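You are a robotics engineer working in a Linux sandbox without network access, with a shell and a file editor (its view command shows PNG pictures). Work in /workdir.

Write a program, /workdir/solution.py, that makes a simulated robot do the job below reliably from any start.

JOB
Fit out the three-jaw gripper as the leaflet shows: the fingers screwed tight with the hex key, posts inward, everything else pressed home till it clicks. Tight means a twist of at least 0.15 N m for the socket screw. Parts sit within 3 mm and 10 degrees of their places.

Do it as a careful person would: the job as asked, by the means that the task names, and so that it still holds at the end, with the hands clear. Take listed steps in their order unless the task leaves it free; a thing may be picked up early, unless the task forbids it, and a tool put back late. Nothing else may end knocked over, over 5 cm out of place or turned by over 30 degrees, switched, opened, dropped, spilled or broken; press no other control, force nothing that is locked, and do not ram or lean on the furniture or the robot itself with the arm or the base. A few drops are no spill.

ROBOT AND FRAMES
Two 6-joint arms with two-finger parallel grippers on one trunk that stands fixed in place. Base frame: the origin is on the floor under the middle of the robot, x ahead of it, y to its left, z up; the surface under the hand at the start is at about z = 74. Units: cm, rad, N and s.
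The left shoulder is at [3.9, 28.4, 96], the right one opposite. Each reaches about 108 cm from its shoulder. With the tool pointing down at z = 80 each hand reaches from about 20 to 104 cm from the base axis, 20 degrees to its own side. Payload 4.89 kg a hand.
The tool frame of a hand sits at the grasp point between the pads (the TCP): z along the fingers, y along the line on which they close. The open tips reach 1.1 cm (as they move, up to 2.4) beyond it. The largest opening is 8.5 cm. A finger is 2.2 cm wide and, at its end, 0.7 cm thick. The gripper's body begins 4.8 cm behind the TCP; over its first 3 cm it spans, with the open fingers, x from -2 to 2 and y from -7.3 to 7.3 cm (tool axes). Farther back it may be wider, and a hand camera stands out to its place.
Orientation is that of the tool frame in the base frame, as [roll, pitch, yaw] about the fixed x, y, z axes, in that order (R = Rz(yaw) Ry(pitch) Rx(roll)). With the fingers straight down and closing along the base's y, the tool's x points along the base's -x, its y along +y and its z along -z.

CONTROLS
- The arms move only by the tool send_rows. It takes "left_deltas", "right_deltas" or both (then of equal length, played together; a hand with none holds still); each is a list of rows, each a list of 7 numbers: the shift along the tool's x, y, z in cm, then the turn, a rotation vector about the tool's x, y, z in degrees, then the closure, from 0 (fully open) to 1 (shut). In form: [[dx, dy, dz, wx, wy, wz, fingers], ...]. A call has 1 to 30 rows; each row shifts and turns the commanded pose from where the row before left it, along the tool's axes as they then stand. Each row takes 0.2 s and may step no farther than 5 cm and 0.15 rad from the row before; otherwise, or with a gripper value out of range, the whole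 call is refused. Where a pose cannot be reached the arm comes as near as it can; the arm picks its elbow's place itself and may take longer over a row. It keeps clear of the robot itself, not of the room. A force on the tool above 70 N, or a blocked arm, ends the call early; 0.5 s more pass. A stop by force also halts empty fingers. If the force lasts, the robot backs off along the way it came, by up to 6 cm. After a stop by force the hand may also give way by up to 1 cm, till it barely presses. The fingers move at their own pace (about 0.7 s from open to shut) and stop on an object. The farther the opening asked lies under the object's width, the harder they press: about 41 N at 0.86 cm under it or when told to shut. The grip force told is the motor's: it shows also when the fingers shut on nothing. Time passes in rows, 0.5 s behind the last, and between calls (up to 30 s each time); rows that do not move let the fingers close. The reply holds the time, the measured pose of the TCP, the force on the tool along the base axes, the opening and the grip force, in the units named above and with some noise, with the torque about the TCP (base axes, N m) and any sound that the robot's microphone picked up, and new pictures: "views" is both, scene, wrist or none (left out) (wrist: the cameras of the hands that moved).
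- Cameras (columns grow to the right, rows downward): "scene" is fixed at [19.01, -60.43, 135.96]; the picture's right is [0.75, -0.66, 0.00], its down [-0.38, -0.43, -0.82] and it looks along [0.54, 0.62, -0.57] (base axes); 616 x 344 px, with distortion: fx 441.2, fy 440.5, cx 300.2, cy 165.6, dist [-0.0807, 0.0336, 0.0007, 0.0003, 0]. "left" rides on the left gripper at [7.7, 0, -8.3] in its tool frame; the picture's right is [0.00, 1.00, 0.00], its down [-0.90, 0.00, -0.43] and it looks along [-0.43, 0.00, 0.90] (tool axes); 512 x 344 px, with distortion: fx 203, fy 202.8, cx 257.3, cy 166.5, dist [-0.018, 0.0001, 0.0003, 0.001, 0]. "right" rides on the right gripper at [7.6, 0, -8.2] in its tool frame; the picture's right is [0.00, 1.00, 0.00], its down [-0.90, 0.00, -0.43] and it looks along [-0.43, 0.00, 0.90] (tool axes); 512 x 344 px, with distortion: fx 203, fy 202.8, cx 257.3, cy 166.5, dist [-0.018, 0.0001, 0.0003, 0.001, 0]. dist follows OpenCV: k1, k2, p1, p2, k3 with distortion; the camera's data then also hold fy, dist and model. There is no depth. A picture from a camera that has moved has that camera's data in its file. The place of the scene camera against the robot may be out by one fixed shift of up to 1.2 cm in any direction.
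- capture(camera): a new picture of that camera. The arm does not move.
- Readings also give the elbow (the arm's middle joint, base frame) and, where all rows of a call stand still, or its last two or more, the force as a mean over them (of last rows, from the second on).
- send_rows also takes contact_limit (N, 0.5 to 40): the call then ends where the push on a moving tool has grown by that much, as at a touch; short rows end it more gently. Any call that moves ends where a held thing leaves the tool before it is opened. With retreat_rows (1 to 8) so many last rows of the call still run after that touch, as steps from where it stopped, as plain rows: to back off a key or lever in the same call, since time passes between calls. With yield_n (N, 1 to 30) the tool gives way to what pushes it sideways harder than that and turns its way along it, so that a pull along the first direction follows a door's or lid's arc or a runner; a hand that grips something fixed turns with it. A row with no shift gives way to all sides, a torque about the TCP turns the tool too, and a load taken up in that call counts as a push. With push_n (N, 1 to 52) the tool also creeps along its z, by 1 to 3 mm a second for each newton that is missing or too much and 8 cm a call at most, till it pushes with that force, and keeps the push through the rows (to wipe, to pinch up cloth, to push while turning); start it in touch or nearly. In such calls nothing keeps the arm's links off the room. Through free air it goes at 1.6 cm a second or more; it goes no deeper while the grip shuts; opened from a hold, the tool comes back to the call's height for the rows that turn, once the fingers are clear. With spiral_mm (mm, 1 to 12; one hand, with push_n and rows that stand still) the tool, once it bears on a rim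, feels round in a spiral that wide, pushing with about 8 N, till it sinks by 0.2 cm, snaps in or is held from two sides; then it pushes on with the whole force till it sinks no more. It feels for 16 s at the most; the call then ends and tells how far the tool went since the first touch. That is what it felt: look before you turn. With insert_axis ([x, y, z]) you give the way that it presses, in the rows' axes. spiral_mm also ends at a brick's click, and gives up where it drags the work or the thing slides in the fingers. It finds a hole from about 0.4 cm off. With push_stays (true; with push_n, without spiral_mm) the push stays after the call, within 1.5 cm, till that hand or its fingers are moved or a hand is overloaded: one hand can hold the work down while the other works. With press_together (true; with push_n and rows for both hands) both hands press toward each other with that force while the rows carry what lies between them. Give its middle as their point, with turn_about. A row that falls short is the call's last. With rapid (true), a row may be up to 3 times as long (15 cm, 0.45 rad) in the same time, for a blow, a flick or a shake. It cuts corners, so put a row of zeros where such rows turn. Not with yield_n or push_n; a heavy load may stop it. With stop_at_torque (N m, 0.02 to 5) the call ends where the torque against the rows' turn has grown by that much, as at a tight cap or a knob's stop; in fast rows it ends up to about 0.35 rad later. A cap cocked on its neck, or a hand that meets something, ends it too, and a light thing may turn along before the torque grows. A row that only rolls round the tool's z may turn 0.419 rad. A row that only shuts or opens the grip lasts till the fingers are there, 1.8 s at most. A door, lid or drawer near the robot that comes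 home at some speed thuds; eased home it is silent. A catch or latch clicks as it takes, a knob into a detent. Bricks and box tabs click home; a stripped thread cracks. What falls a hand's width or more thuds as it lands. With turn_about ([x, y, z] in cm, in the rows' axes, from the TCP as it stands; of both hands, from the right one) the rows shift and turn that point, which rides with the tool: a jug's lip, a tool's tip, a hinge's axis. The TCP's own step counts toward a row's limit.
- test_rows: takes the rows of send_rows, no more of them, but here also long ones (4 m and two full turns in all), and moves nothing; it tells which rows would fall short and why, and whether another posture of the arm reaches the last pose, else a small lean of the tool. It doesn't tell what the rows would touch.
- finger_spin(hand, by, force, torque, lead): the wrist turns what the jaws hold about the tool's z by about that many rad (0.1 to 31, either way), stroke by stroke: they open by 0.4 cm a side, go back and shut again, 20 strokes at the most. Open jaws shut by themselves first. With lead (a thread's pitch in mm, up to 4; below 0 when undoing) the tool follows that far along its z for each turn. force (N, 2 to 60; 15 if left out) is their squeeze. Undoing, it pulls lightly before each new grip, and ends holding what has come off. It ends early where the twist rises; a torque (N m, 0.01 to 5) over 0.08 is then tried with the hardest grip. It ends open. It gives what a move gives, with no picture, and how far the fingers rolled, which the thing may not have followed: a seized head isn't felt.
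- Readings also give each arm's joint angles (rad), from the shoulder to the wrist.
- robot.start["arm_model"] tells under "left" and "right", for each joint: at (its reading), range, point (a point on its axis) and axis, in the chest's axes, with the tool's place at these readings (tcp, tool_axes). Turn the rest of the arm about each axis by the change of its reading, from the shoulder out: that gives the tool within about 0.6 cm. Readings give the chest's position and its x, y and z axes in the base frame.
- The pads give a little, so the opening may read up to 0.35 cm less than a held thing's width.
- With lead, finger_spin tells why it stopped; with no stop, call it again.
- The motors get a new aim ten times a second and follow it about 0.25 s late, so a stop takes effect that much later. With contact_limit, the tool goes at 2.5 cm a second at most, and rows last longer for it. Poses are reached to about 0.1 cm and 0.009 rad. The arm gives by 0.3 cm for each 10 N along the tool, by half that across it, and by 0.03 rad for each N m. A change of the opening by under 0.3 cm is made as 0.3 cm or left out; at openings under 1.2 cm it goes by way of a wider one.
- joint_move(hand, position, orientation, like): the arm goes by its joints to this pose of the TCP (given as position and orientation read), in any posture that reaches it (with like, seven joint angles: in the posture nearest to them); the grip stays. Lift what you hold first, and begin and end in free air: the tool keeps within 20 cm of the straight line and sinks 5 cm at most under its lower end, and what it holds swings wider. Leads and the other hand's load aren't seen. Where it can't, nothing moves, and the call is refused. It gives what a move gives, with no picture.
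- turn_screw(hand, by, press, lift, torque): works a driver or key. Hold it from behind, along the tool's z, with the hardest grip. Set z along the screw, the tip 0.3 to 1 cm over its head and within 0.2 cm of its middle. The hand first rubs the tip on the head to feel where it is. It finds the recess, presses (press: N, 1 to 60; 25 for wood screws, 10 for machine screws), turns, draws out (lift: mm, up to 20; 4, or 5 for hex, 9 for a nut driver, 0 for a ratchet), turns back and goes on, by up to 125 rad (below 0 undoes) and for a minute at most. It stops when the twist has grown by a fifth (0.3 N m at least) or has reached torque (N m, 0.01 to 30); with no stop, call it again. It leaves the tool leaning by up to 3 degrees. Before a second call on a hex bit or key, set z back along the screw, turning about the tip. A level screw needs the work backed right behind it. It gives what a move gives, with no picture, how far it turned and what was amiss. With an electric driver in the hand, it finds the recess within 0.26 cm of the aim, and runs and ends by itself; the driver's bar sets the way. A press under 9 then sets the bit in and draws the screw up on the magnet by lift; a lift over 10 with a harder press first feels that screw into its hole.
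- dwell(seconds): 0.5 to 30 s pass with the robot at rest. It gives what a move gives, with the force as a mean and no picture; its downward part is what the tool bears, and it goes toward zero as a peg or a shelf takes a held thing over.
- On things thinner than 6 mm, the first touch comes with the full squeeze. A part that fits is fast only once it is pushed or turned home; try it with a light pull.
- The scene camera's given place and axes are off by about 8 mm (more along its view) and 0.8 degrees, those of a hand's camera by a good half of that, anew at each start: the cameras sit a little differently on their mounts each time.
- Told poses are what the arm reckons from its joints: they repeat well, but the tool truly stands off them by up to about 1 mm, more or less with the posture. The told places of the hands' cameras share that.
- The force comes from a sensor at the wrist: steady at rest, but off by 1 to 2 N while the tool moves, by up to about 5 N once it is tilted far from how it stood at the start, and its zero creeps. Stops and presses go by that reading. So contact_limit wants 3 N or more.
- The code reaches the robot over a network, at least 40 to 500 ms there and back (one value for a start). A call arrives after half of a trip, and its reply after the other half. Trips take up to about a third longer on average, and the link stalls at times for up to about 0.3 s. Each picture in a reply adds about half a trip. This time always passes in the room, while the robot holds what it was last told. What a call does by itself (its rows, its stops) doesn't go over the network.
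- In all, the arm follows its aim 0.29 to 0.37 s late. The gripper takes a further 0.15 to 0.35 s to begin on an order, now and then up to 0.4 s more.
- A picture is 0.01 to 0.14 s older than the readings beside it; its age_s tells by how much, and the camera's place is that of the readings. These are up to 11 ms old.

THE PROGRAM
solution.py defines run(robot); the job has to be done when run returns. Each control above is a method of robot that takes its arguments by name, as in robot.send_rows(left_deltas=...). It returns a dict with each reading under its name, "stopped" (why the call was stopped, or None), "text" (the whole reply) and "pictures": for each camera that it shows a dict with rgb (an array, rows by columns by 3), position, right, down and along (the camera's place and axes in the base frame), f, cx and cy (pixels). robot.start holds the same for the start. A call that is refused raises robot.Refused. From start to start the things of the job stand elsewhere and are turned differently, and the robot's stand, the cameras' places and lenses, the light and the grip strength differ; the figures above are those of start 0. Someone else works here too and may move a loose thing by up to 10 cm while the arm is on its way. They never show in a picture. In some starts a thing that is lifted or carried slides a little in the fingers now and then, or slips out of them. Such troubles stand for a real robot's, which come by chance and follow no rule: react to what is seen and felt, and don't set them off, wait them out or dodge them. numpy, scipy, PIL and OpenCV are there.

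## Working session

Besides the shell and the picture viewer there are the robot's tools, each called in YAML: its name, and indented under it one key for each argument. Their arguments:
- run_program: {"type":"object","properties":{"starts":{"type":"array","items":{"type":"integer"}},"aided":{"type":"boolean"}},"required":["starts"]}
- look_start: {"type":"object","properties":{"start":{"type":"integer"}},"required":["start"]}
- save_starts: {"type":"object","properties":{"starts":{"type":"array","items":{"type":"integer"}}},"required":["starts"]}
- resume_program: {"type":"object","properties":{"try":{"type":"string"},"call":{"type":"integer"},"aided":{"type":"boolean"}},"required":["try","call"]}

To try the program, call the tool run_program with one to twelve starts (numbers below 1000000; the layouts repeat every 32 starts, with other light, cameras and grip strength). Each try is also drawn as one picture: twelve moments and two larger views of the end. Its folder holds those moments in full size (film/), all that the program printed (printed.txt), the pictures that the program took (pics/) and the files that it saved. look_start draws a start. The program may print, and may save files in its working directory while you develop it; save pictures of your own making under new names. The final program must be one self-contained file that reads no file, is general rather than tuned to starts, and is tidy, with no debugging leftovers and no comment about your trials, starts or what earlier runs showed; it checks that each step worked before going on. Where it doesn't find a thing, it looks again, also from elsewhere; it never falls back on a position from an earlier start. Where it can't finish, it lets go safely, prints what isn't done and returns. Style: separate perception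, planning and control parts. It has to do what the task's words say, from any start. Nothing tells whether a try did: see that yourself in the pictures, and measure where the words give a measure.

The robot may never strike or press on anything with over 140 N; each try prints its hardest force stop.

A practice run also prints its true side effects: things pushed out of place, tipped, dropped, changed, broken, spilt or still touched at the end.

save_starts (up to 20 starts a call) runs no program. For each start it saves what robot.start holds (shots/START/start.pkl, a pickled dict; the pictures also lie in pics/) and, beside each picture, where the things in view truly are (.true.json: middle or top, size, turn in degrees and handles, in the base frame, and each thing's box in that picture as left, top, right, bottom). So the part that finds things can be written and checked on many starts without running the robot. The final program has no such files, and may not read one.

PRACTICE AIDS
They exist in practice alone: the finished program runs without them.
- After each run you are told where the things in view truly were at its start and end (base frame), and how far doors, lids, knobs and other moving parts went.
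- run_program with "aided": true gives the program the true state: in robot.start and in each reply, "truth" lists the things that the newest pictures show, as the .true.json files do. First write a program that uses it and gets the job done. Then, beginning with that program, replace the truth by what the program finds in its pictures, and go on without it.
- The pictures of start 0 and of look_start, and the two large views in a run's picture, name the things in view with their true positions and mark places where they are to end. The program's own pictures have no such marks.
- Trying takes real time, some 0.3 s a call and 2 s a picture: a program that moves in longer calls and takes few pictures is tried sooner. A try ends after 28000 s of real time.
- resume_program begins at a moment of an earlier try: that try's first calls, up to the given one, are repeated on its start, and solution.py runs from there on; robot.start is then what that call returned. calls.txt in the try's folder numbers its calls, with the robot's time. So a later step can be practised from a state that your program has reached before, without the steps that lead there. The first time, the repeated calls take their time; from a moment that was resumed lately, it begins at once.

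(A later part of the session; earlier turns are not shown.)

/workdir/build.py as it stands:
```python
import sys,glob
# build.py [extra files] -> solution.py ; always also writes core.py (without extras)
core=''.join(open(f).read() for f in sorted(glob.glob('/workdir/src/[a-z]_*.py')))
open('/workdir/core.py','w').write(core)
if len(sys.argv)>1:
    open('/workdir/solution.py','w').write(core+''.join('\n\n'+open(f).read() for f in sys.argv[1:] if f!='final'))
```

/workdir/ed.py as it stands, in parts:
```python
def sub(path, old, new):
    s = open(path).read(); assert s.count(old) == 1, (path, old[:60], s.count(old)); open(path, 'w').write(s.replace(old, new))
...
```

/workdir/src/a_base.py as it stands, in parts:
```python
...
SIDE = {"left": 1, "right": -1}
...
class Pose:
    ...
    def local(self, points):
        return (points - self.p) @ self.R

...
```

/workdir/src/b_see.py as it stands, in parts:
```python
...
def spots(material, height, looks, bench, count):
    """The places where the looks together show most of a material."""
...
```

```bash
cd /workdir && cat src/c_plan.py
```

```text
# ======================================================================
# Planning
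# ======================================================================

TRAVEL = 94.0           # the height at which an empty hand passes over everything
KEY_TRAVEL = 99.0       # the same with the key in it
PARK = {"left": Pose([50, 35, 102], tool(-30)), "right": Pose([48, -46, 102], tool())}


def free_yaw(hand, position):
    """The tool's yaw at which the wrist is in the middle of its roll."""
    reach = position[:2] - vec(6, 42 * SIDE[hand])
    return heading(reach) + SIDE[hand] * np.degrees(np.arcsin(13.6 / max(norm(reach), 20)))


def lean_and_yaw(hand, pose):
    """A pose's orientation as a lean from the vertical and a yaw within the wrist's roll."""
    lean, middle = swing(-UP, pose.R[:, 2]), free_yaw(hand, pose.p)
    return lean, middle + wrap(heading(-turn(-lean) @ pose.R[:, 0]) - middle)


def poses_between(hand, start, end, step):
    """Poses a row apart; the yaw goes the way round that the wrist can follow."""
    a, b = (np.r_[pose.p, *lean_and_yaw(hand, pose)] for pose in (start, end))
    d = b - a
    only_rolls = norm(d[:3]) < 0.1 and norm(d[3:6]) < 0.3
    turning = norm(d[3:6]) + abs(d[6])
    count = max(1, int(np.ceil(max(norm(d[:3]) / step, turning / (22 if only_rolls else 8.4)) - 1e-6)))
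    states = [a + d * (i + 1) / count for i in range(count)]
    return [Pose(s[:3], turn(s[3:6]) @ tool(s[6])) for s in states]


def rows_along(hand, path, step):
    rows, last = [], path[0]
    for start, end in zip(path, path[1:]):
        for pose in poses_between(hand, start, end, step):
            change = last.inverse() @ pose
            row = np.r_[change.p, turn_vector(change.R)]
            if abs(row[5]) > 8.5:
                row[:5] = 0
            rows.append(row)
            last = last @ Pose(row[:3], turn(row[3:]))
    return rows


class Arm:
    """One arm's kinematics; angles count from those at which the robot describes it."""

    def __init__(self, model, chest):
        used = [i for i, axis in enumerate(model["axis"]) if any(axis)]
        self.points = chest @ np.array(model["point"])[used]
        self.axes = np.array(model["axis"])[used] @ chest.R.T
        self.limits = np.degrees(np.array(model["range"]) - np.array(model["at"])[:, None])[used]
        self.tool = chest @ Pose(model["tcp"], np.array(model["tool_axes"]).T)

    def forward(self, angles):
        frame, points, axes = Pose(), [], []
        for point, axis, R in zip(self.points, self.axes, turn(self.axes * angles[:, None])):
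            points.append(frame @ point)
            axes.append(frame.R @ axis)
            frame = frame @ Pose(point - R @ point, R)
        return frame @ self.tool, np.array(points), np.array(axes)

    def spine(self, goal):
        """Points along the arm from the shoulder to the hand with the tool at a pose; None if it is out of reach."""
        angles = np.zeros(6)
        for _ in range(30):
            pose, points, axes = self.forward(angles)
            z = pose.R[:, 2]
            error = np.r_[goal.p - pose.p, 30 * np.cross(z, goal.R[:, 2])]
            if norm(error) < 0.05:
                break
            jacobian = np.c_[np.cross(axes, pose.p - points), 30 * (axes - np.outer(axes @ z, z))].T
            step = np.degrees(np.linalg.solve(jacobian.T @ jacobian + 4 * np.eye(6), jacobian.T @ error))
            angles = np.clip(angles + step / max(1, np.abs(step).max() / 25), *(self.limits + vec(10, -10)).T)
        else:
            return None
        if norm((points[3] - points[0])[:2]) < 15.5:
            return None
        middle = self.limits[5].mean()
        if abs(wrap(turn_vector(goal.R @ pose.R.T) @ axes[5] - middle)) > self.limits[5, 1] - middle - 15:
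            return None
        return np.vstack([np.linspace(a, b, 6) for a, b in zip(points, points[1:])])


@cache
def hand_points(gap):
    """Points on the fingers and points on the rest of the hand."""
    solids = hand_solids(gap)
    return np.vstack([s.skin(0.5) for s in solids[:4]]), np.vstack([s.skin(1.2) for s in solids[4:]])


@dataclass
class Grip:
    hand: str
    part: Part
    pose: Pose
    width: float
    opening: float
    ready: bool             # whether the part can go on to its place from this grip, or has to be laid down first

    @property
    def held(self):
        """The part's pose in the tool frame."""
        return self.pose.inverse() @ self.part.pose

    @property
    def hover(self):
        return self.pose.ahead(-8)


def stands_out(kind):
    """How much of a lying part's head is left free for the second hand."""
    return {PIN: 1.3, SCREW: 1.45, LOOSE_KEY: 3.2}.get(kind, 1.7)


def held_by_head(kind):
    """A lying part's pose in the hand that has taken it over."""
    depth = {PIN: 1.0, SCREW: 0.95, LOOSE_KEY: 2.7}.get(kind, 1.4)
    return Pose([0, 0, tip_reach(2) - depth + kind.half_length], DOWN)


BAR_HOLDS = [Pose([0, 0, 0.3], DOWN @ turn(UP, yaw)) for yaw in (0, 180)]   # a finger held across its middle
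SWING_GAP = 6.4         # an opening that takes in a mounted finger however it has swung round its pin


def width_across(kind, z):
    """A part's width under fingers that close across its axis at z."""
    return 2 * float(kind.radius(z + np.linspace(-0.9, 0.9, 7)).max())


def ways_to_hold(part, ready):
    """Each as: the point between the pads, the closing direction, the width, how far the tips may pass, a cost."""
    kind, centre, (along, across, axis) = part.kind, part.pose.p, part.pose.R.T
    if kind is KEY:
        return [(centre + 4.2 * axis, across, 1.9, 2.5, 0)]
    if kind is FINGER:
        bar = centre - 1.6 * axis
        if part.usable:
            return [(bar + x * along, across, 2.0, 0.5, abs(x)) for x in (0, 0.8)] + [(bar, along, 5.2, 0.5, 4)]
        ways = ((bar, along, 5.2), (bar + along, across, 2.0), (bar + along, axis, 1.15))
        return [(point, way, width, 0.8, 0) for point, way, width in ways if abs(way[2]) < 0.5]
    if abs(axis[2]) > 0.9:
        return [(centre + 0.2 * UP, towards(yaw), width_across(kind, 0), 0.75, 0) for yaw in range(0, 180, 20)]
    across = unit(np.cross(UP, axis))
    deepest = float(kind.radius(kind.half_length)) - 0.12
    if ready:
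        z = kind.half_length - stands_out(kind) - 1.1
        return [(centre + z * axis, across, width_across(kind, z), min(deepest, 0.4) if kind is SCREW else deepest, 0)]
    end = kind.half_length - 0.15
    crosswise = [*itertools.product((0, 0.8, -0.8), (0, 20, -20, 40, -40)), (end, 0), (-end, 0)]
    return [(centre + z * axis, turn(UP, skew) @ across, width_across(kind, z), deepest,
             2 * abs(z) + abs(skew) * (1 + abs(z)) / 12) for z, skew in crosswise] + [
        (centre, turn(UP, skew) @ axis, 2 * kind.half_length, deepest, 2 + abs(skew) / 8)
        for skew in (0, 12, -12) if kind.is_round]


LAY_ANGLES = np.array(list(itertools.product(range(-60, 33, 4), range(-32, 33, 4))))
LAY_LEANS = np.array([tool(0, pitch, roll) for pitch, roll in LAY_ANGLES])


def lean_to_lay(kind, held_turn):
    """The pitch and roll that bring a held part nearest to its posture of use, and how far off that leaves it."""
    off = kind.tipped(LAY_LEANS[:, 2] @ held_turn)
    best = np.argmin(off + 0.2 * np.abs(LAY_ANGLES).sum(1))
    return LAY_ANGLES[best], off[best]


def stances(hand, part, ready):
    """Every way worth trying for the fingers to stand round a part, the cheapest first.

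    Each as: a cost, the pose of the point midway between the fingertips, the width, how far the tips may pass."""
    kind = part.kind
    rolls = (0,) if ready and not kind.lies else (0, 8, -8, 16, -16) + (() if ready else (26, -26))
    pitches, sides = ((0,), (0,)) if ready else ((0, 12, -12, 24, -24, 36, -36, 48, -48), (0, 0.7, -0.7))
    leans = [(abs(roll) / 8 + abs(pitch) / 15, turn(X, roll) @ turn(Y, pitch)) for roll in rolls for pitch in pitches]
    bearable = 15 + max(0, kind.tipped(part.pose.R[2]) - 90)
    found = []
    for (point, way, width, deepest, cost), sign in itertools.product(ways_to_hold(part, ready), (1, -1)):
        y = sign * way
        square = part.axis if ready and kind.lies and kind is not SCREW else y
        z = unit(square * square[2] - UP)
        level = np.c_[np.cross(y, z), y, z]
        cost += abs(wrap(heading(-level[:, 0]) - free_yaw(hand, point))) / 200
        for dearer, lean in leans:
            pose = Pose(point, level @ lean)
            if not part.usable:
                dearer += max(0, lean_to_lay(kind, pose.R.T @ part.pose.R)[1] - bearable) / 5
            found += [(cost + dearer + abs(x), pose @ Pose(-x * X), width, deepest) for x in sides]
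    return sorted(found, key=lambda stance: stance[0])


NUDGE = 3.5             # how far a hemmed-in part is pushed
NUDGE_STANCES = list(itertools.product((0, 90, 180, 270), (0, 12, -12, 24, -24, 36, -36), (0, 20, -20),
                                       (0, 0.5, -0.5, 1, -1, 1.3, -1.3)))      # yaw, pitch, roll, offset to the side


class Terrain:
    """How high things stand over the table, with a margin above and around them."""
    CORNER, CELL, SIZE = vec(0, -90), 0.5, 360

    def __init__(self, solids):
        skin = np.vstack([solid.skin(max(0.7, solid.half.max() / 30)) for solid in solids])
        tops = np.full((self.SIZE, self.SIZE), TABLE + 1.2)
        np.maximum.at(tops, self.cells(skin), skin[:, 2])
        self.tops = ndimage.maximum_filter(tops, 7) + 1.5

    def cells(self, points):
        return tuple(np.clip((points[:, :2] - self.CORNER) / self.CELL, 0, self.SIZE - 1).astype(int).T)

    def lack(self, points):
        """How far these points would have to rise to be clear of it."""
        return (self.tops[self.cells(points)] - points[:, 2]).max()


def load_points(gap, kind=None, held=None):
    """Points on the hand and on what it holds, in the tool frame."""
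    load = [solid.skin(0.7) for solid in placed(kind.solids, held)] if kind else []
    return np.vstack([*hand_points(round(gap, 1)), *load])


class Planner:
    """Chooses grips, places and poses that the arms reach with room to spare."""

    def __init__(self, bench, start):
        chest = Pose(start["chest position"], np.array(start["chest axes"]).T)
        self.bench, self.failed = bench, []
        self.arms = {hand: Arm(start["arm_model"][hand], chest) for hand in SIDE}
        self.parked = {hand: np.vstack([self.arms[hand].spine(PARK[hand]), PARK[hand].p]) for hand in SIDE}

    def reaches(self, hand, *poses):
        tall = [rod(7, 0, 12.6).placed(self.bench.frame), *self.bench.key.solids]
        for pose in poses:
            spine = self.arms[hand].spine(pose)
            if spine is None or clearance(self.bench.room(), spine).min() < 7 or clearance(tall, spine[:-3]).min() < 6:
                return False
            if norm(spine[:, None] - self.parked[OTHER[hand]]).min() < 20:
                return False
        return True

    def nearby(self, point, but=None):
        """The obstacles that a hand at this point could meet, the nearest first."""
        solids = [(s.distance(point), s) for s in self.bench.obstacles(but)]
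        return [s for distance, s in sorted(solids, key=lambda pair: pair[0]) if distance < 28]

    @staticmethod
    def has_room(pose, gap, obstacles, margin):
        """Whether the hand stays clear, even if it is off to any side by the margin."""
        fingers, rest = hand_points(round(gap, 1))
        fingers, rest = ((pose @ fingers)[:, None] + ring(margin, 0, 4)), pose @ rest
        for solid in obstacles:
            distance = solid.distance(pose.p)
            if distance < 4 + gap / 2 and solid.distance(fingers).min() < 0.05:
                return False
            if distance < 20 and solid.distance(rest).min() < min(0.4 + 1.5 * margin, 0.1 + 4 * margin):
                return False
        return True

    def has_failed(self, pose):
        return any(norm(pose.p - other.p) < 0.7 and abs(pose.R[:, 1] @ other.R[:, 1]) > 0.98 for other in self.failed)

    def find_grip(self, hand, part, ready, accept=lambda grip: True):
        """The best grip on a part: upright, deep and wide open, as far as its surroundings allow."""
        if ready and not part.usable or not 14 < norm(part.pose.p[:2] - self.arms[hand].points[0, :2]) < 95:
            return None
        obstacles = self.nearby(part.pose.p, part)
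        body = np.vstack([s.skin(0.5) for s in placed(part.kind.solids, part.pose)])
        sunk = min(clearance(obstacles, body).min(), 0)
        allowances = [(1.6, 0.32, 0), (1.0, 0.2, 1.5), (0.6, 0.12, 6)]     # spare opening, margin, cost
        allowances += [] if ready else [(1.6, 0.03, 9), (0.6, 0.03, 14)]
        best, least = None, np.inf
        for cost, tips, width, deepest in stances(hand, part, ready):
            if cost >= least:
                break
            local = tips.local(body)
            between = local[np.abs(local[:, 0]) < 1.15, 1]
            tips, span = tips @ Pose(Y * (between.max() + between.min()) / 2), np.ptp(between)
            depths = [*zip(np.linspace(deepest, min(deepest, 0.3), 3), (0, 1, 2))] + ([] if ready else [(0.12, 6)])
            grips = [(shallow + tight, margin,
                      Grip(hand, part, tips.ahead(depth - tip_reach(width)), width, min(span + spare, FULL_GAP), ready))
                     for depth, shallow in depths for spare, margin, tight in allowances]
            _, margin, easiest = grips[-1]
            if not (self.has_room(easiest.pose, easiest.opening, obstacles, margin) and accept(easiest)
                    and self.reaches(hand, easiest.pose, easiest.hover.at_height(TRAVEL))):
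                continue
            for dearer, margin, grip in sorted(grips, key=lambda choice: choice[0]):
                way_out = [grip.pose.ahead(-2), grip.pose.ahead(-5), grip.hover, grip.hover.shifted(4 * UP)]
                if (cost + dearer < least and not self.has_failed(grip.pose)
                        and self.has_room(grip.pose, width, obstacles, 0)
                        and all(self.has_room(pose, grip.opening, obstacles, margin) for pose in [grip.pose, *way_out])
                        and all(clearance(obstacles, body + pose.p - grip.pose.p).min() > sunk for pose in way_out)):
                    best, least = grip, cost + dearer
        return best

    def find_nudge(self, part):
        """A stroke of the shut fingertips that pushes a hemmed-in part to where it has more room.

        Gives the hand and the poses at which the stroke begins and ends."""
        bench, obstacles, centre = self.bench.level_of(part), self.nearby(part.pose.p, part), part.pose.p
        body = np.vstack([solid.skin(0.3) for solid in placed(part.kind.solids, part.pose)])
        walls = [s for s in self.bench.obstacles(part) if s.corners()[:, 2].max() > body[:, 2].min() + 0.45]
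        tips, steps, choices = np.vstack([s.corners() for s in hand_solids(0)[:4]]), np.arange(-5, 0, 0.25), []
        for course in range(0, 360, 15):
            room = clearance(walls, body + np.linspace(0, NUDGE, 7)[:, None, None] * towards(course)).min(1)
            inside = bench.frame.local(centre + NUDGE * towards(course))[0] - bench.front
            if room.min() > room[0] - 0.15 and room[-1] > room[0] + 0.5 and inside > 4:
                choices += [(abs(side) + (abs(pitch) + abs(roll)) / 15 + (yaw % 180) / 90 - 2 * min(room[-1], 2),
                             towards(course), tool(course + 90 + yaw, pitch, roll), side)
                            for yaw, pitch, roll, side in NUDGE_STANCES]
        for _, way, R, side in sorted(choices, key=lambda choice: choice[0]):
            points = tips @ R.T
            level = Pose(centre + side * np.cross(UP, way) - tip_reach(0) * R[:, 2], R)
            floor = bench.floor(level.p + points + np.arange(-2, NUDGE)[:, None, None] * way).max()
            level = level.at_height(floor + 0.12 - points[:, 2].min())
            apart = clearance(hand_solids(0)[:4], level.local(body - steps[:, None, None] * way)).min(1)
            if apart[0] < 0.4 or apart.min() > -0.15:
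                continue
            start = level.shifted(steps[np.argmax(apart < 0.4) - 1] * way)
            stroke = [start.shifted(distance * way) for distance in np.linspace(0, NUDGE + 0.5, 5)]
            poses = stroke + [pose.ahead(-back) for pose in (start, stroke[-1]) for back in (2, 5, 8)]
            if not self.has_failed(start) and all(self.has_room(pose, 0, obstacles, 0.12) for pose in poses):
                for hand in self.hands_for(part):
                    if all(self.reaches(hand, pose, pose.ahead(-8).at_height(TRAVEL)) for pose in stroke[::4]):
                        return hand, start, stroke[-1]
        return None

    def lift_off(self, grip, points):
        """The nearest pose back along a grip at which the hand and its part are clear of everything."""
        terrain = Terrain(self.bench.obstacles())
        poses = [grip.pose.ahead(-distance) for distance in np.arange(3, 8.0)]
        return first(pose for pose in poses if terrain.lack(pose @ points) <= 0) or grip.hover

    def low_way(self, hand, start, goal, points):
        """A path to above the goal, close over the table and what stands on it, so that a fall does little harm."""
        terrain, poses, heights = Terrain(self.bench.obstacles()), [start, *poses_between(hand, start, goal, 3)], []
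        for pose in poses:
            spine = self.arms[hand].spine(pose)
            arm = [] if spine is None else (spine[:, None] + ring(4.5, -5, 6))
            heights.append(pose.p[2] + terrain.lack(np.vstack([pose @ points, *arm])))
        heights = np.minimum(ndimage.maximum_filter1d(heights, 3), KEY_TRAVEL)
        heights[[0, -1]] = np.maximum(heights[[0, -1]], [start.p[2], goal.p[2]])
        path = [pose.at_height(z) for pose, z in zip(poses, ndimage.grey_closing(heights, 5))]
        return [path[0], *path]

    def mount_pose(self, hand, kind, held, place, gap):
        """The tool pose that puts a held part at its place on the fixture; round parts may turn as they like."""
        home = self.bench.fixtures[hand] @ place
        obstacles = self.nearby(home.p)
        poses = [home @ Pose(R=turn(UP, yaw)) @ held.inverse() for yaw in range(0, 360, 15 if kind.is_round else 360)]
        poses.sort(key=lambda pose: abs(lean_and_yaw(hand, pose)[1] - free_yaw(hand, pose.p)))
        if not self.reaches(hand, poses[0], poses[0].at_height(TRAVEL)):
            return None
        for margin, pose in itertools.product((0.6, 0.3, 0.1), poses[:16]):
            if self.has_room(pose, gap, obstacles, margin):
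                return pose
        return None

    def holder_pose(self, hand, held):
        """The tool pose that stands the held key in its holder, turned as it was if the arm can."""
        poses = [self.bench.key.pose @ Pose(R=turn(UP, yaw)) @ held.inverse() for yaw in (0, 180)]
        return first(pose for pose in poses if self.reaches(hand, pose, pose.at_height(TRAVEL)))

    def ready_grip(self, hand, part, place):
        """A grip from which the part can go on to its place: in the same hand, or a lying part in the other."""
        kind = part.kind
        if not kind.lies:
            return self.find_grip(hand, part, True,
                                  lambda g: self.mount_pose(hand, kind, g.held, place, g.width + 1) is not None)
        taker, held = OTHER[hand], held_by_head(kind)
        goal = self.holder_pose(taker, held) if kind is LOOSE_KEY else self.mount_pose(taker, kind, held, place, 3)
        return goal and self.find_grip(hand, part, True)

    def any_grip(self, part):
        return first(self.find_grip(hand, part, False) for hand in self.hands_for(part))

    @staticmethod
    def hands_for(part):
        return sorted(SIDE, key=lambda hand: -SIDE[hand] * part.pose.p[1])

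    def open_spots(self, hand, radius):
        """Places on bare table where both hands can get at a thing; first those with room, far from the edge."""
        bench = self.bench
        spots = bench.frame @ grid(np.arange(bench.front + 7, 8, 1.5), np.arange(-30, 30.1, 1.5))
        spots = spots[spots[:, 0] > 32]
        unlucky = [Solid(pose.at_height(TABLE), [0.1] * 3) for pose in self.failed]
        room = np.minimum(clearance(bench.obstacles()[1:] + unlucky, spots + UP), radius)
        inside = np.minimum(bench.frame.local(spots)[:, 0] - bench.front, 20)
        return spots[np.argsort(0.08 * np.abs(spots[:, 1] - 6 * SIDE[hand]) - room - inside / radius)[:40]]

    def lay_down_pose(self, hand, kind, held, gap):
        """A tool pose that puts a held part on open table, as near to its posture of use as there is room for.

        After a grip has failed, another spot and another turn are chosen."""
        lean, _ = lean_to_lay(kind, held.R)
        yaws = np.roll([0, 45, 90, -45, 135, -90], -len(self.failed))
        for share, spot, yaw in itertools.product((1, 0.85, 0.7, 0.5, 0), self.open_spots(hand, 7), yaws):
            turned = Pose(R=tool(free_yaw(hand, spot) + yaw * SIDE[hand], *share * lean))
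            points = turned @ load_points(gap, kind, held)
            pose = turned.shifted(spot - vec(*(turned @ held.p)[:2], points[:, 2].min()))
            obstacles, way_out = self.nearby(spot), [pose.shifted(0.5 * UP), pose.ahead(-6)]
            if (clearance(obstacles, points + pose.p + UP).min() > 0.8 and self.reaches(hand, *way_out)
                    and all(self.has_room(step, gap, obstacles, 0.6) for step in way_out)):
                return pose
        raise Failed(f"there is no room to lay the {kind.name} down")

    def meeting(self, giver, kind, held):
        """The poses of both hands, leaning toward each other, at which one takes the part's head from the other.

        They meet as low as there is room for, and well inside the table's edge."""
        taker, head, bench = OTHER[giver], kind.half_length * UP, self.bench
        taking = Pose(R=turn(X, -45 * SIDE[taker]) @ tool())
        R = min((turn(X, -45 * SIDE[giver]) @ tool(yaw) for yaw in (90, -90)),
                key=lambda R: R @ held.R[:, 2] @ taking.R[:, 2])
        giving = Pose(R=turn(swing(R @ held.R[:, 2], -taking.R[:, 2])) @ R)
        giving, taking = (pose.shifted(-(pose @ own @ head)) for pose, own in
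                          ((giving, held), (taking, held_by_head(kind))))
        empty = [pose.ahead(-back) @ load_points(3.5) for pose in (giving, taking) for back in (0, 5, 10)]
        points = np.vstack([giving @ load_points(3.5, kind, held), *empty])
        terrain = Terrain(bench.obstacles())
        spots = grid(np.maximum(bench.frame.p[0] + np.arange(-18, -10, 1.5), 35), np.arange(-12, 12.1, 2))
        spots[:, 2] = [terrain.lack(points + spot) for spot in spots]
        inside = bench.frame.local(spots)[:, 0] - bench.front
        for spot in spots[np.argsort(spots[:, 2] + 0.1 * np.abs(spots[:, 1]) - 0.4 * inside)]:
            poses = giving.shifted(spot), taking.shifted(spot)
            if all(self.reaches(hand, pose, pose.ahead(-10)) for hand, pose in zip((giver, taker), poses)):
                return poses
        raise Failed(f"there is no room to hand the {kind.name} over")

    def turns_screw(self, hand, place):
        """Whether a hand can work the key over a screw."""
        above = Pose(self.bench.frame @ place.p, tool(free_yaw(hand, self.bench.frame @ place.p)))
        return self.reaches(hand, above.at_height(KEY_TRAVEL), above.at_height(KEY_TRAVEL - 6))

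    def gauge_pose(self, hand, length):
        """A tool pose at which the held key's tip stands on open table."""
        for spot in self.open_spots(hand, 4.5):
            pose = Pose(spot + length * UP, tool(free_yaw(hand, spot)))
            if self.has_room(pose, 2, self.nearby(spot), 0.6) and self.reaches(hand, pose):
                return pose
        raise Failed("there is no room to gauge the key")

    def key_grip(self, key, place):
        """A grip on the key by a hand that can turn this screw, and as many of the others as may be."""
        hands = sorted(self.hands_for(key), key=lambda hand: -sum(self.turns_screw(hand, p) for p in PLACES[SCREW]))
        return first(self.find_grip(hand, key, True) for hand in hands if self.turns_screw(hand, place))

    def stays_in_reach(self, part):
        """Whether a part could still be taken when all that comes before it is mounted."""
        bench, kinds = self.bench, list(PLACES)
        mounted, parts = bench.mounted, bench.parts
        bench.mounted = [Part(kind, bench.frame @ place) for kind in kinds[:kinds.index(part.kind) + 1]
                         for place in PLACES[kind]]
        bench.parts = []
        grips = [self.find_grip(hand, part, True) for hand in SIDE]
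        bench.mounted, bench.parts = mounted, parts
        return any(grips)
```

```bash
cd /workdir && sed -n 300,335p src/e_job.py; ls dev_src; cat dev_src/x_rec.py dev_src/x_dev.py dev_src/x_all.py dev_src/x_edge.py; cat t_sq.py t_plan.py
```

```text
            raise Failed(f"there is no room to mount the {kind.name}")
        entry = 1.45 if kind is PIN else 1.25

        def height():
            return hands.pose(hand).p[2] - home.p[2]

        self.carry(hand, home.shifted((entry + 1) * UP))
        hands.touch(hand, home.shifted(-0.3 * UP))
        if height() > 0.45:
            hands.push(hand, 8 if kind in (FINGER, SCREW) else 14, spiral_mm=4)
        if height() > entry - 0.35:
            hands.back_off(hand, 4)
            raise Failed(f"the {kind.name} did not go in")
        hands.set_gap(hand, gap)
        del self.held[hand]
        hands.back_off(hand, 4)
        return home

    def press_home(self, hand, kind, place, R):
        """Presses on a part's top with the shut fingers, harder until it has clicked; tells how far it stands proud."""
        hands = self.hands
        top = self.bench.fixtures[hand] @ place @ vec(POST * (kind is FINGER), 0, kind.half_length + tip_reach(0))
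        pose = Pose(top, R)
        hands.go({hand: [pose.at_height(max(hands.aim[hand].p[2], top[2] + 2)), pose.shifted(2 * UP)]})
        hands.set_gap(hand, 0)
        hands.touch(hand, pose.shifted(-0.7 * UP))
        for force in (6,) if kind in (FINGER, SCREW) else (20, 32, 38, 44):
            if hands.pose(hand).p[2] > top[2] - 0.45:
                hands.push(hand, force)
            if hands.clicked:
                break
        proud = hands.pose(hand).p[2] - top[2]
        hands.back_off(hand, 4)
        return proud

    def pull_out(self, hand, kind, held, home):
x_all.py
x_collect.py
x_dev.py
x_drop.py
x_edge.py
x_endlook.py
x_job.py
x_key.py
x_reach.py
x_reach2.py
x_rec.py
x_res.py
x_state.py
x_top.py
x_top2.py
import pickle, time, traceback
LOG = open('log.txt', 'w')
def log(*a): LOG.write(' '.join(map(str, a)) + '\n'); LOG.flush()
class Recorder:
    def __init__(s, robot):
        s.r = robot; s.start = robot.start; s.Refused = robot.Refused; s.n = 0; s.tag = ''; s.file = open('data.pkl', 'wb'); s.npic = 0
        s.keep(robot.start); s.truth = robot.start.get('truth')
    def keep(s, r):
        if r.get('pictures'):
            pickle.dump((s.tag, s.n, r), s.file); s.file.flush(); s.npic += 1
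            s.truth = r.get('truth')
    def __getattr__(s, name):
        def call(**kw):
            r = getattr(s.r, name)(**kw); s.n += 1
            hs = [h for h in SIDE if h + '_deltas' in kw or kw.get('hand') == h]
            opt = {k: v for k, v in kw.items() if not k.endswith('_deltas') and v != 'none'}
            t = f"#{s.n} {name if name != 'send_rows' else ''} t={r.get('clock')} {opt}"
            for h in hs:
                if h + '_position' in r:
                    R = Rotation.from_euler('xyz', r[h + '_orientation']).as_matrix(); le, ya = lean_and_yaw(h, Pose(r[h + '_position'], R))
                    t += f" | {h[0]}[{len(kw.get(h + '_deltas', []))}] {r[h + '_position']} lean{np.round(le[:2], 1).tolist()} yaw{ya:.1f} F{r[h + '_wrist_force']} Tz{r[h + '_torque'][2]} g{r[h + '_finger_gap']}/{r[h + '_gripper_force']}"
            extra = [l[:230] for l in r.get('text', '').split('\n') if not l.startswith(('stops so far', 'clock', 'left', 'right', 'chest', 'picture')) and l.strip()]
            if r.get('pictures'): t += f' PIC{s.npic}'
            log(t, ('\n      >> ' + ' / '.join(extra)) if extra else '')
            s.keep(r)
            return r
        return call
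NAME = {'key': KEY, 'blue': BLUE, 'red': RED, 'pusher': PUSHER, 'pad': PAD, 'finger': FINGER, 'pin': PIN, 'screw': SCREW}
def kind_of(t):
    w = t['name'].split(); return NAME.get(w[-1]) or (NAME.get(w[0]) if w[-1] == 'coupling' else None)
def print(*a): log('PRINT', *a)
class Dev(Job):
    def true(s, kind, p):
        c = [t for t in s.robot.truth or [] if kind_of(t) is (KEY if kind is LOOSE_KEY else kind)]
        return min(c, key=lambda t: norm(vec(*t['centre']) - p)) if c else None
    def tell(s, tag, kind, p):
        t = s.true(kind, p)
        log('TRUE', tag, kind.name, np.round(s.bench.frame.local(p), 1), *(('err', np.round(p - t['centre'], 2), 'yaw', t['yaw'], 'tilt', t['tilt']) if t else ('unseen',)))
    def sight(s, part, hand, pose):
        s.robot.tag = 'sight ' + part.kind.name
        same = super().sight(part, hand, pose); s.tell(f'sight same={same} q={part.quality:.2f} {part.posture} head={heading(part.axis):.0f}', part.kind, part.pose.p); return same
    def peek(s, hand, tag):
        s.robot.tag = tag; s.hands.reply = dict(s.hands.reply); s.robot.capture(camera=hand)
    def hand_over(s, giver):
        h = super().hand_over(giver); kind, held = s.held[h]; s.peek(h, 'in hand ' + kind.name); P = s.hands.pose(h); t = s.true(kind, P.p)
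        log('HELD', kind.name, t and (np.round(P.local(vec(*t['centre'])) - held.p, 2), t['tilt'])); return h
    def press_home(s, hand, kind, place, R):
        proud = super().press_home(hand, kind, place, R); s.peek(hand, 'mounted ' + kind.name); s.tell(f'pressed proud={proud:.2f}', kind, (s.bench.frame @ place).p); return proud
    def mount(s, kind, place):
        log('=====', kind.name); super().mount(kind, place)
    def take_stock(s, views):
        ok = super().take_stock(views); log('STOCK', ok, ' '.join(f"{p.kind.name[:3]}{p.quality * 100:.0f}{'' if p.usable else p.posture}" for p in s.bench.parts)); return ok
    def search(s):
        s.robot.tag = 'search'; super().search()
    def get_bearings(s):
        s.robot.tag = 'bearings'; super().get_bearings()
        log('FRAME', {h: f.p.round(2) for h, f in s.bench.fixtures.items()})
        pickle.dump({h: (f.p, f.R, s.hands.mount[h].p, s.hands.mount[h].R, 1) for h, f in s.bench.fixtures.items()}, open('cal.pkl', 'wb'))
    def gauge_key(s, hand):
        s.robot.tag = 'gauge'; super().gauge_key(hand); log('TIP', (s.held[hand][1] @ KEY_TIP).round(2).tolist())
    def drive(s, hand, place):
        r = super().drive(hand, place); log('DRIVE', r[0], round(r[1], 2)); return r
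    def tighten(s, place):
        log('===== tighten'); super().tighten(place); s.peek(first(s.held), 'tight'); s.tell('tight', SCREW, (s.bench.frame @ place).p)
    def stand_key(s, hand):
        log('===== key back'); s.robot.tag = 'holder'; super().stand_key(hand)
    def lay_down(s, hand):
        kind, held = s.held[hand]; log('LAY', kind.name, 'off', round(float(lean_to_lay(kind, held.R)[1]))); super().lay_down(hand)
    def close_on(s, grip):
        log('GRIP', grip.hand, grip.part.kind.name, grip.part.posture, 'ready', grip.ready, 'held', grip.held.p.round(2), 'w', round(grip.width, 2), round(grip.opening, 2)); super().close_on(grip)
    def recover(s):
        log('===== recover'); super().recover()
def run(robot):
    robot = Recorder(robot); job = Dev(robot); t0 = time.time()
    try: left = job.work(); log('LEFT', left); __builtins__['print']('left', len(left)) if isinstance(__builtins__, dict) else None
    except Exception: log(traceback.format_exc())
    finally: log('real', time.time() - t0, 'cpu', time.process_time())
def run(robot):
    robot = Recorder(robot); job = Dev(robot); H = job.hands
    rng = np.random.default_rng(int(abs(robot.start['left_position'][0]) * 100))
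    try:
        job.get_bearings(); B, P = job.bench, job.planner
        kinds = [PIN, SCREW, FINGER, PAD, PUSHER, BLUE, PAD]; rng.shuffle(kinds)
        for kind in kinds[:3]:
            try:
                part = first(p for p in B.loose(kind) if P.any_grip(p))
                grip = part and job.grasp(part, P.any_grip)
                if not grip: continue
                hand = grip.hand; held = job.held[hand][1]; gap = H.gap(hand) + 1.0
                for n in range(4000):
                    if n % 400 == 0:
                        spot = vec(B.frame.p[0] + B.front + rng.uniform(1.0, 2.5) + (kind is FINGER), SIDE[hand] * rng.uniform(12, 44), TABLE)
                    R = turn(UP, rng.uniform(0, 360)) @ turn(X, rng.uniform(-35, 35) * (kind is not FINGER)) @ turn(Y, rng.uniform(-35, 35)) @ DOWN
                    if kind.lies and abs((R @ held.R)[2, 2]) > 0.25: continue
                    turned = Pose(R=R); points = turned @ load_points(gap, kind, held)
                    pose = turned.shifted(spot - vec(*(turned @ held.p)[:2], points[:, 2].min()))
                    ob = P.nearby(spot)
                    if P.reaches(hand, pose, pose.ahead(-6), pose.at_height(TRAVEL)) and all(P.has_room(q, gap, ob, 0.4) for q in (pose.shifted(0.5 * UP), pose.ahead(-6), pose.shifted(5 * UP))): break
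                else:
                    job.recover(); continue
                H.go({hand: H.way_to(hand, pose.at_height(TRAVEL)) + [pose.shifted(3 * UP)]}); H.touch(hand, pose.shifted(-UP), 4, 0.3)
                H.set_gap(hand, gap); del job.held[hand]; H.back_off(hand, 6)
                log('DROP', kind.name, spot.round(1), 'front', round(B.frame.p[0] + B.front, 1))
            except job.troubles as e:
                log('PRINT scenario', e); job.recover()
            def edge(): return [p for p in B.loose(kind) if B.frame.local(p.pose.p)[0] < B.front + 3.6]
            def clear():
                log('EDGE', [(p.kind.name, round(p.quality, 2), p.pose.p.round(1).tolist(), p.posture) for p in edge()], 'wanting', [k.name for k, n in B.wanting().items() if n])
                for _ in range(4):
                    if edge(): job.relocate(edge()[0])
            job.upset = True
            log('RESULT', kind.name, job.attempt(clear, tries=5), len(edge()))
        job.park()
    except Exception:
        log(traceback.format_exc())
from t_plan import *
def sq(n):
    B,P=scene(n); s=f'{n} {B.frame.p[:2]} '
    full=list(B.parts)
    s+=' lay0 '+' '.join(str(B.frame.local(P.lay_down_pose(h,PIN,Pose([0,0,2],DOWN@turn(Y,90)),2.2).p)[:2].round().astype(int)) for h in SIDE)
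    B.parts=[p for p in B.parts if p.kind in (KEY,PAD,SCREW) and clearance(TOWER,B.frame.local(p.pose.p))>5]
    B.mounted=[Part(k,B.frame@pl) for k in (BLUE,RED,PUSHER,PIN,FINGER) for pl in PLACES[k]]
    s+=' lay1 '+' '.join(str(B.frame.local(P.lay_down_pose(h,FINGER,BAR_HOLDS[0],3.2).p)[:2].round().astype(int)) for h in SIDE)
    B.mounted+=[Part(SCREW,B.frame@pl) for pl in PLACES[SCREW][:2]]
    for pl in PLACES[FINGER]: s+=' '+''.join((h[0] if P.mount_pose(h,FINGER,held,pl,SWING_GAP) else '-') for h in SIDE for held in BAR_HOLDS)
    B.parts=[p for p in B.parts if p.kind is PAD]
    s+=' gauge '+' '.join(str(B.frame.local(P.gauge_pose(h,9.2).p)[:2].round().astype(int)) for h in SIDE)
    return s
if __name__=='__main__':
    with Pool(2) as p:
        for o in p.imap(sq,range(32)): print(o)
from dev import *
from multiprocessing import Pool
ALL=pickle.load(open('allp.pkl','rb')); HUB=pickle.load(open('hubs.pkl','rb'))
LEAF=pickle.load(open('leaf.pkl','rb'))
DET=pickle.load(open('det.pkl','rb'))
def scene(n):
    B=Bench.__new__(Bench); h=HUB[n]; h=vec(47.5+5*round((h[0]-47.5)/5),2+5*round((h[1]-2)/5),74)
    B.frame=Pose(h); B.fixtures={k:B.frame for k in SIDE}; B.front,B.back,B.left,B.right=-26.5,25,59.5,-60.5; B.mounted=[]; B.parts=[]; B.disturbed=False; B.aloft=False
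    slab = box(0, 33, -21.5, 21.5, -0.8, 0.3).placed(Pose(R=turn(Y, -55)))
    B.leaflet=placed([slab, box(-0.2, 20, -22, 22, 0, 0.6)], B.frame@Pose([15,0,0]))
    if n in LEAF: B.leaflet=[Solid(Pose(p,R),h) for p,R,h in LEAF[n]]
    for name,L in ALL.items():
        k=kind_of({'name':name})
        for t in L if k else []:
            if t[0]!=n: continue
            if k.lies:
                p=resting(k,LYING,B,t[1],t[2],t[4]+180)
                if abs(p.p[2]-t[3])>0.15 or abs(t[5]-90)>15: p=Pose(t[1:4],turn(UP,t[4]+180)@turn(Y,t[5]))
            else: p=Pose(t[1:4],turn(UP,t[4]))
            B.parts.append(Part(k,p,0.5,k.postures[0]))
    if not B.loose(KEY):
        sol=[q for p in B.parts for q in p.solids]
        c=[B.frame@vec(x,y,1) for x in range(-18,6,2) for y in range(-38,-24,2)]
        c=max(c,key=lambda p:clearance(sol,p)); B.parts.append(Part(KEY,Pose(c+4.5*UP,turn(UP,n*40)),0.5))
    B.key=B.loose(KEY)[0]
    return B,Planner(B,pickle.load(open(f'shots/{n}/start.pkl','rb')))
def ways(P,hand,a,b,gap,kind,held):
    w=P.low_way(hand,a,b,load_points(gap,kind,held)); bad=sum(P.arms[hand].spine(q) is None for q in w)
    return [(q@held).p[2]-TABLE for q in w],bad
def one(n):
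    B,P=scene(n); t0=time.time(); out=[]; H=[]; M=[]
    for p in list(B.parts):
        if clearance(TOWER,B.frame.local(p.pose.p))<5:
            if P.stays_in_reach(p): continue
            g=P.any_grip(p); d=f'{p.kind.name[:3]}@{B.frame.local(p.pose.p).round(1)[:2]}'
            B.parts.remove(p)
            if g is None: out.append('EARLY '+d+f' yaw{heading(p.axis):.0f} NO GRIP'); continue
            q=P.lay_down_pose(g.hand,p.kind,g.held,g.opening); l=q@g.held; B.parts.append(Part(p.kind,resting(p.kind,p.posture,B,*l.p[:2],heading(l.R[:,2*p.kind.lies])),.5,p.posture))
            out.append('early '+d+f' lean{np.degrees(np.arccos(-g.pose.R[2,2])):.0f} w{g.width:.1f}+{g.opening-g.width:.1f}')
    for kind,places in PLACES.items():
        for place in places:
            c=[p for p in B.parts if p.kind is kind]
            if not c: out.append(kind.name+' missing'); B.mounted.append(Part(kind,B.frame@place)); continue
            p=c[0]; t1=time.time()
            g=next(filter(None,(P.ready_grip(h,p,place) for h in P.hands_for(p))),None)
            d=f'{kind.name[:3]}@{B.frame.local(p.pose.p).round().astype(int)[:2]}'
            if g is None:
                g=P.any_grip(p); B.parts.remove(p)
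                if g is None: out.append(d+' NO GRIP')
                else:
                    q=P.lay_down_pose(g.hand,kind,g.held,g.opening)
                    out.append(d+f' reloc {g.hand[0]} lean{np.degrees(np.arccos(-g.pose.R[2,2])):.0f} w{g.width:.1f}+{g.opening-g.width:.1f}')
            else:
                B.parts.remove(p); hand,held=g.hand,g.held; at=P.lift_off(g,load_points(g.width,kind,held))
                if kind.lies:
                    try: a,b=P.meeting(hand,kind,held)
                    except Failed: out.append('NO MEETING'); continue
                    h,bad=ways(P,hand,at,a,g.width,kind,held); H+=h; M.append(B.frame.local((a@held).p).round().astype(int).tolist())
                    if bad: out.append(d+f' BADWAY{bad}')
                    hand,held,at=OTHER[hand],held_by_head(kind),b
                home=P.mount_pose(hand,kind,held,place,g.width+1.2)
                if home is None: out.append(d+' NO MOUNT')
                else:
                    h,bad=ways(P,hand,at,home.shifted(2.3*UP),g.width,kind,held); H+=h
                    if bad: out.append(d+f' BADWAY2 {bad}')
            B.mounted.append(Part(kind,B.frame@place))
    return f"{n} {B.frame.p[:2].round()} {time.time()-t0:.0f}s h{np.percentile(H,[25,50,75,98]).round()} meet {M[0]} {M[-1]} "+' | '.join(out)
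if __name__=='__main__':
    with Pool(2) as p:
        for o in p.imap(one,map(int,sys.argv[1:])): print(o)
```

```bash
cd /workdir && export OMP_NUM_THREADS=1 OPENBLAS_NUM_THREADS=1 && cat ed.py && python3 - <<'E'
from ed import *
sub(P,'''        inside = np.minimum(bench.frame.local(spots)[:, 0] - bench.front, 20)
        return spots[np.argsort(0.08 * np.abs(spots[:, 1] - 6 * SIDE[hand]) - room - inside / radius)[:40]]''','''        off_middle = np.abs(bench.frame.local(spots)[:, 0] - bench.front - 20)
        return spots[np.argsort(0.08 * np.abs(spots[:, 1] - 6 * SIDE[hand]) - room + off_middle / radius)[:40]]''')
E
python3 build.py && time python3 t_sq.py
```

```text
def sub(path, old, new):
    s = open(path).read(); assert s.count(old) == 1, (path, old[:60], s.count(old)); open(path, 'w').write(s.replace(old, new))
def between(path, a, b, new):
    s = open(path).read(); i = s.index(a); j = s.index(b, i); open(path, 'w').write(s[:i] + new + s[j:])
A,S,P,C,J = ('src/'+n+'.py' for n in ('a_base','b_see','c_plan','d_control','e_job'))
0 [72.5 -3. ]  lay0 [-9 14] [-12 -15] lay1 [-18   9] [ -6 -15] llr- llrr llrr gauge [-8 14] [ -6 -14]
1 [62.5 -3. ]  lay0 [-18   8] [-18   6] lay1 [-18   9] [ -6 -15] llrr llrr llrr gauge [-8 14] [ -6 -14]
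2 [47.5  2. ]  lay0 [ -8 -26] [ -8 -26] lay1 [ -9 -15] [ -9 -15] llrr llrr llrr gauge [-8 14] [ -6 -14]
3 [57.5  2. ]  lay0 [-8 14] [-18  -9] lay1 [ -6 -15] [ -6 -15] llrr llrr llrr gauge [-8 14] [ -6 -14]
4 [52.5 -3. ]  lay0 [-18  15] [ -4 -21] lay1 [-18   9] [ -6 -15] llrr llrr llrr gauge [-8 14] [ -6 -14]
5 [62.5  7. ]  lay0 [ -3 -26] [ -3 -26] lay1 [ -6 -24] [ -6 -24] l-rr llrr llrr gauge [-8 14] [ -6 -22]
6 [52.5  2. ]  lay0 [-9 14] [-16 -22] lay1 [ -6 -15] [ -6 -15] llrr llrr llrr gauge [-8 14] [ -6 -14]
7 [47.5  2. ]  lay0 [-15  14] [-10 -18] lay1 [ -6 -15] [ -6 -15] llrr llrr llrr gauge [-8 14] [ -6 -14]
8 [57.5 -3. ]  lay0 [-9 14] [-9 14] lay1 [-9 14] [-15 -14] llrr llrr llrr gauge [-8 14] [ -6 -14]
9 [47.5 -3. ]  lay0 [-9 14] [-12 -24] lay1 [-15  14] [ -8 -18] llrr llrr llrr gauge [-8 14] [ -6 -14]
10 [52.5  2. ]  lay0 [ -8 -22] [ -8 -22] lay1 [-18   2] [ -6 -21] llrr llrr llrr gauge [-8 14] [ -4 -14]
11 [47.5 -3. ]  lay0 [-9 14] [  2 -27] lay1 [-15  14] [ -6 -15] llrr llrr llrr gauge [-8 14] [ -6 -14]
12 [62.5 -3. ]  lay0 [-20  12] [ -3 -16] lay1 [-18   9] [ -6 -15] llrr llrr llrr gauge [-8 14] [ -6 -14]
13 [47.5 -3. ]  lay0 [-9 14] [ -6 -24] lay1 [-15  14] [ -6 -15] llrr llrr llrr gauge [-8 14] [ -6 -14]
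14 [57.5 -3. ]  lay0 [-18  15] [-18  -3] lay1 [-18   9] [-18  -3] llrr llrr llrr gauge [-8 14] [ -6 -14]
15 [52.5  2. ]  lay0 [-18  12] [-18  -8] lay1 [ -6 -15] [ -6 -15] llrr llrr llrr gauge [ -6 -14] [ -6 -14]
16 [52.5  2. ]  lay0 [-16   6] [ -8 -26] lay1 [-18   4] [ -6 -21] llrr llrr llrr gauge [-8 14] [ -6 -14]
17 [67.5  2. ]  lay0 [ -6 -21] [ -6 -21] lay1 [ -6 -21] [ -6 -21] llrr llrr llrr gauge [-8 14] [ -6 -14]
18 [77.5 12. ]  lay0 [-14 -20] [-14 -20] lay1 [-10 -15] [-10 -15] l--- ll-- llrr gauge [ -6 -14] [ -6 -16]
19 [52.5 -3. ]  lay0 [-18   2] [-18   0] lay1 [-18   9] [-18   0] llrr llrr llrr gauge [-8 14] [-8 14]
20 [52.5  2. ]  lay0 [  2 -20] [  2 -20] lay1 [-18   0] [ -3 -15] llrr llrr llrr gauge [-8 14] [ -6 -14]
21 [52.5  2. ]  lay0 [ -6 -24] [ -6 -24] lay1 [ -6 -15] [ -6 -15] llrr llrr llrr gauge [-8 14] [ -6 -14]
22 [47.5  2. ]  lay0 [ -9 -26] [ -9 -26] lay1 [ -6 -15] [ -6 -15] llrr llrr llrr gauge [-8 14] [ -6 -14]
23 [57.5  2. ]  lay0 [-12 -15] [-12 -15] lay1 [ -8 -15] [ -8 -15] llrr llrr llrr gauge [ -6 -14] [ -6 -14]
24 [72.5 -3. ]  lay0 [-14  14] [ -6 -24] lay1 [-18   9] [ -6 -20] llr- llrr llrr gauge [-8 14] [ -6 -16]
25 [52.5 -3. ]  lay0 [-9 14] [-18  -3] lay1 [-18   9] [-18  -3] llrr llrr llrr gauge [-8 14] [ -6 -14]
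26 [62.5 -3. ]  lay0 [ -8 -16] [ -8 -16] lay1 [-18   6] [ -8 -16] llrr llrr llrr gauge [-8 14] [ -6 -14]
27 [52.5 -3. ]  lay0 [-18  16] [ -6 -26] lay1 [-18   9] [ -6 -15] llrr llrr llrr gauge [-14  12] [ -6 -14]
28 [47.5 -3. ]  lay0 [ -8 -21] [ -8 -21] lay1 [-15  14] [ -6 -15] llrr llrr llrr gauge [-8 14] [ -6 -14]
29 [47.5  2. ]  lay0 [  3 -20] [  3 -20] lay1 [ -2 -15] [ -2 -15] llrr llrr llrr gauge [-8 14] [ -6 -14]
30 [52.5 -3. ]  lay0 [-18   8] [-18  -3] lay1 [-18   8] [ -8 -15] llrr llrr llrr gauge [-8 14] [ -6 -14]
31 [52.5 -3. ]  lay0 [-20  10] [ -6 -26] lay1 [-16  12] [ -6 -26] llrr llrr llrr gauge [-8 14] [ -6 -12]
real	0m4.023s
user	0m7.316s
sys	0m0.123s
```

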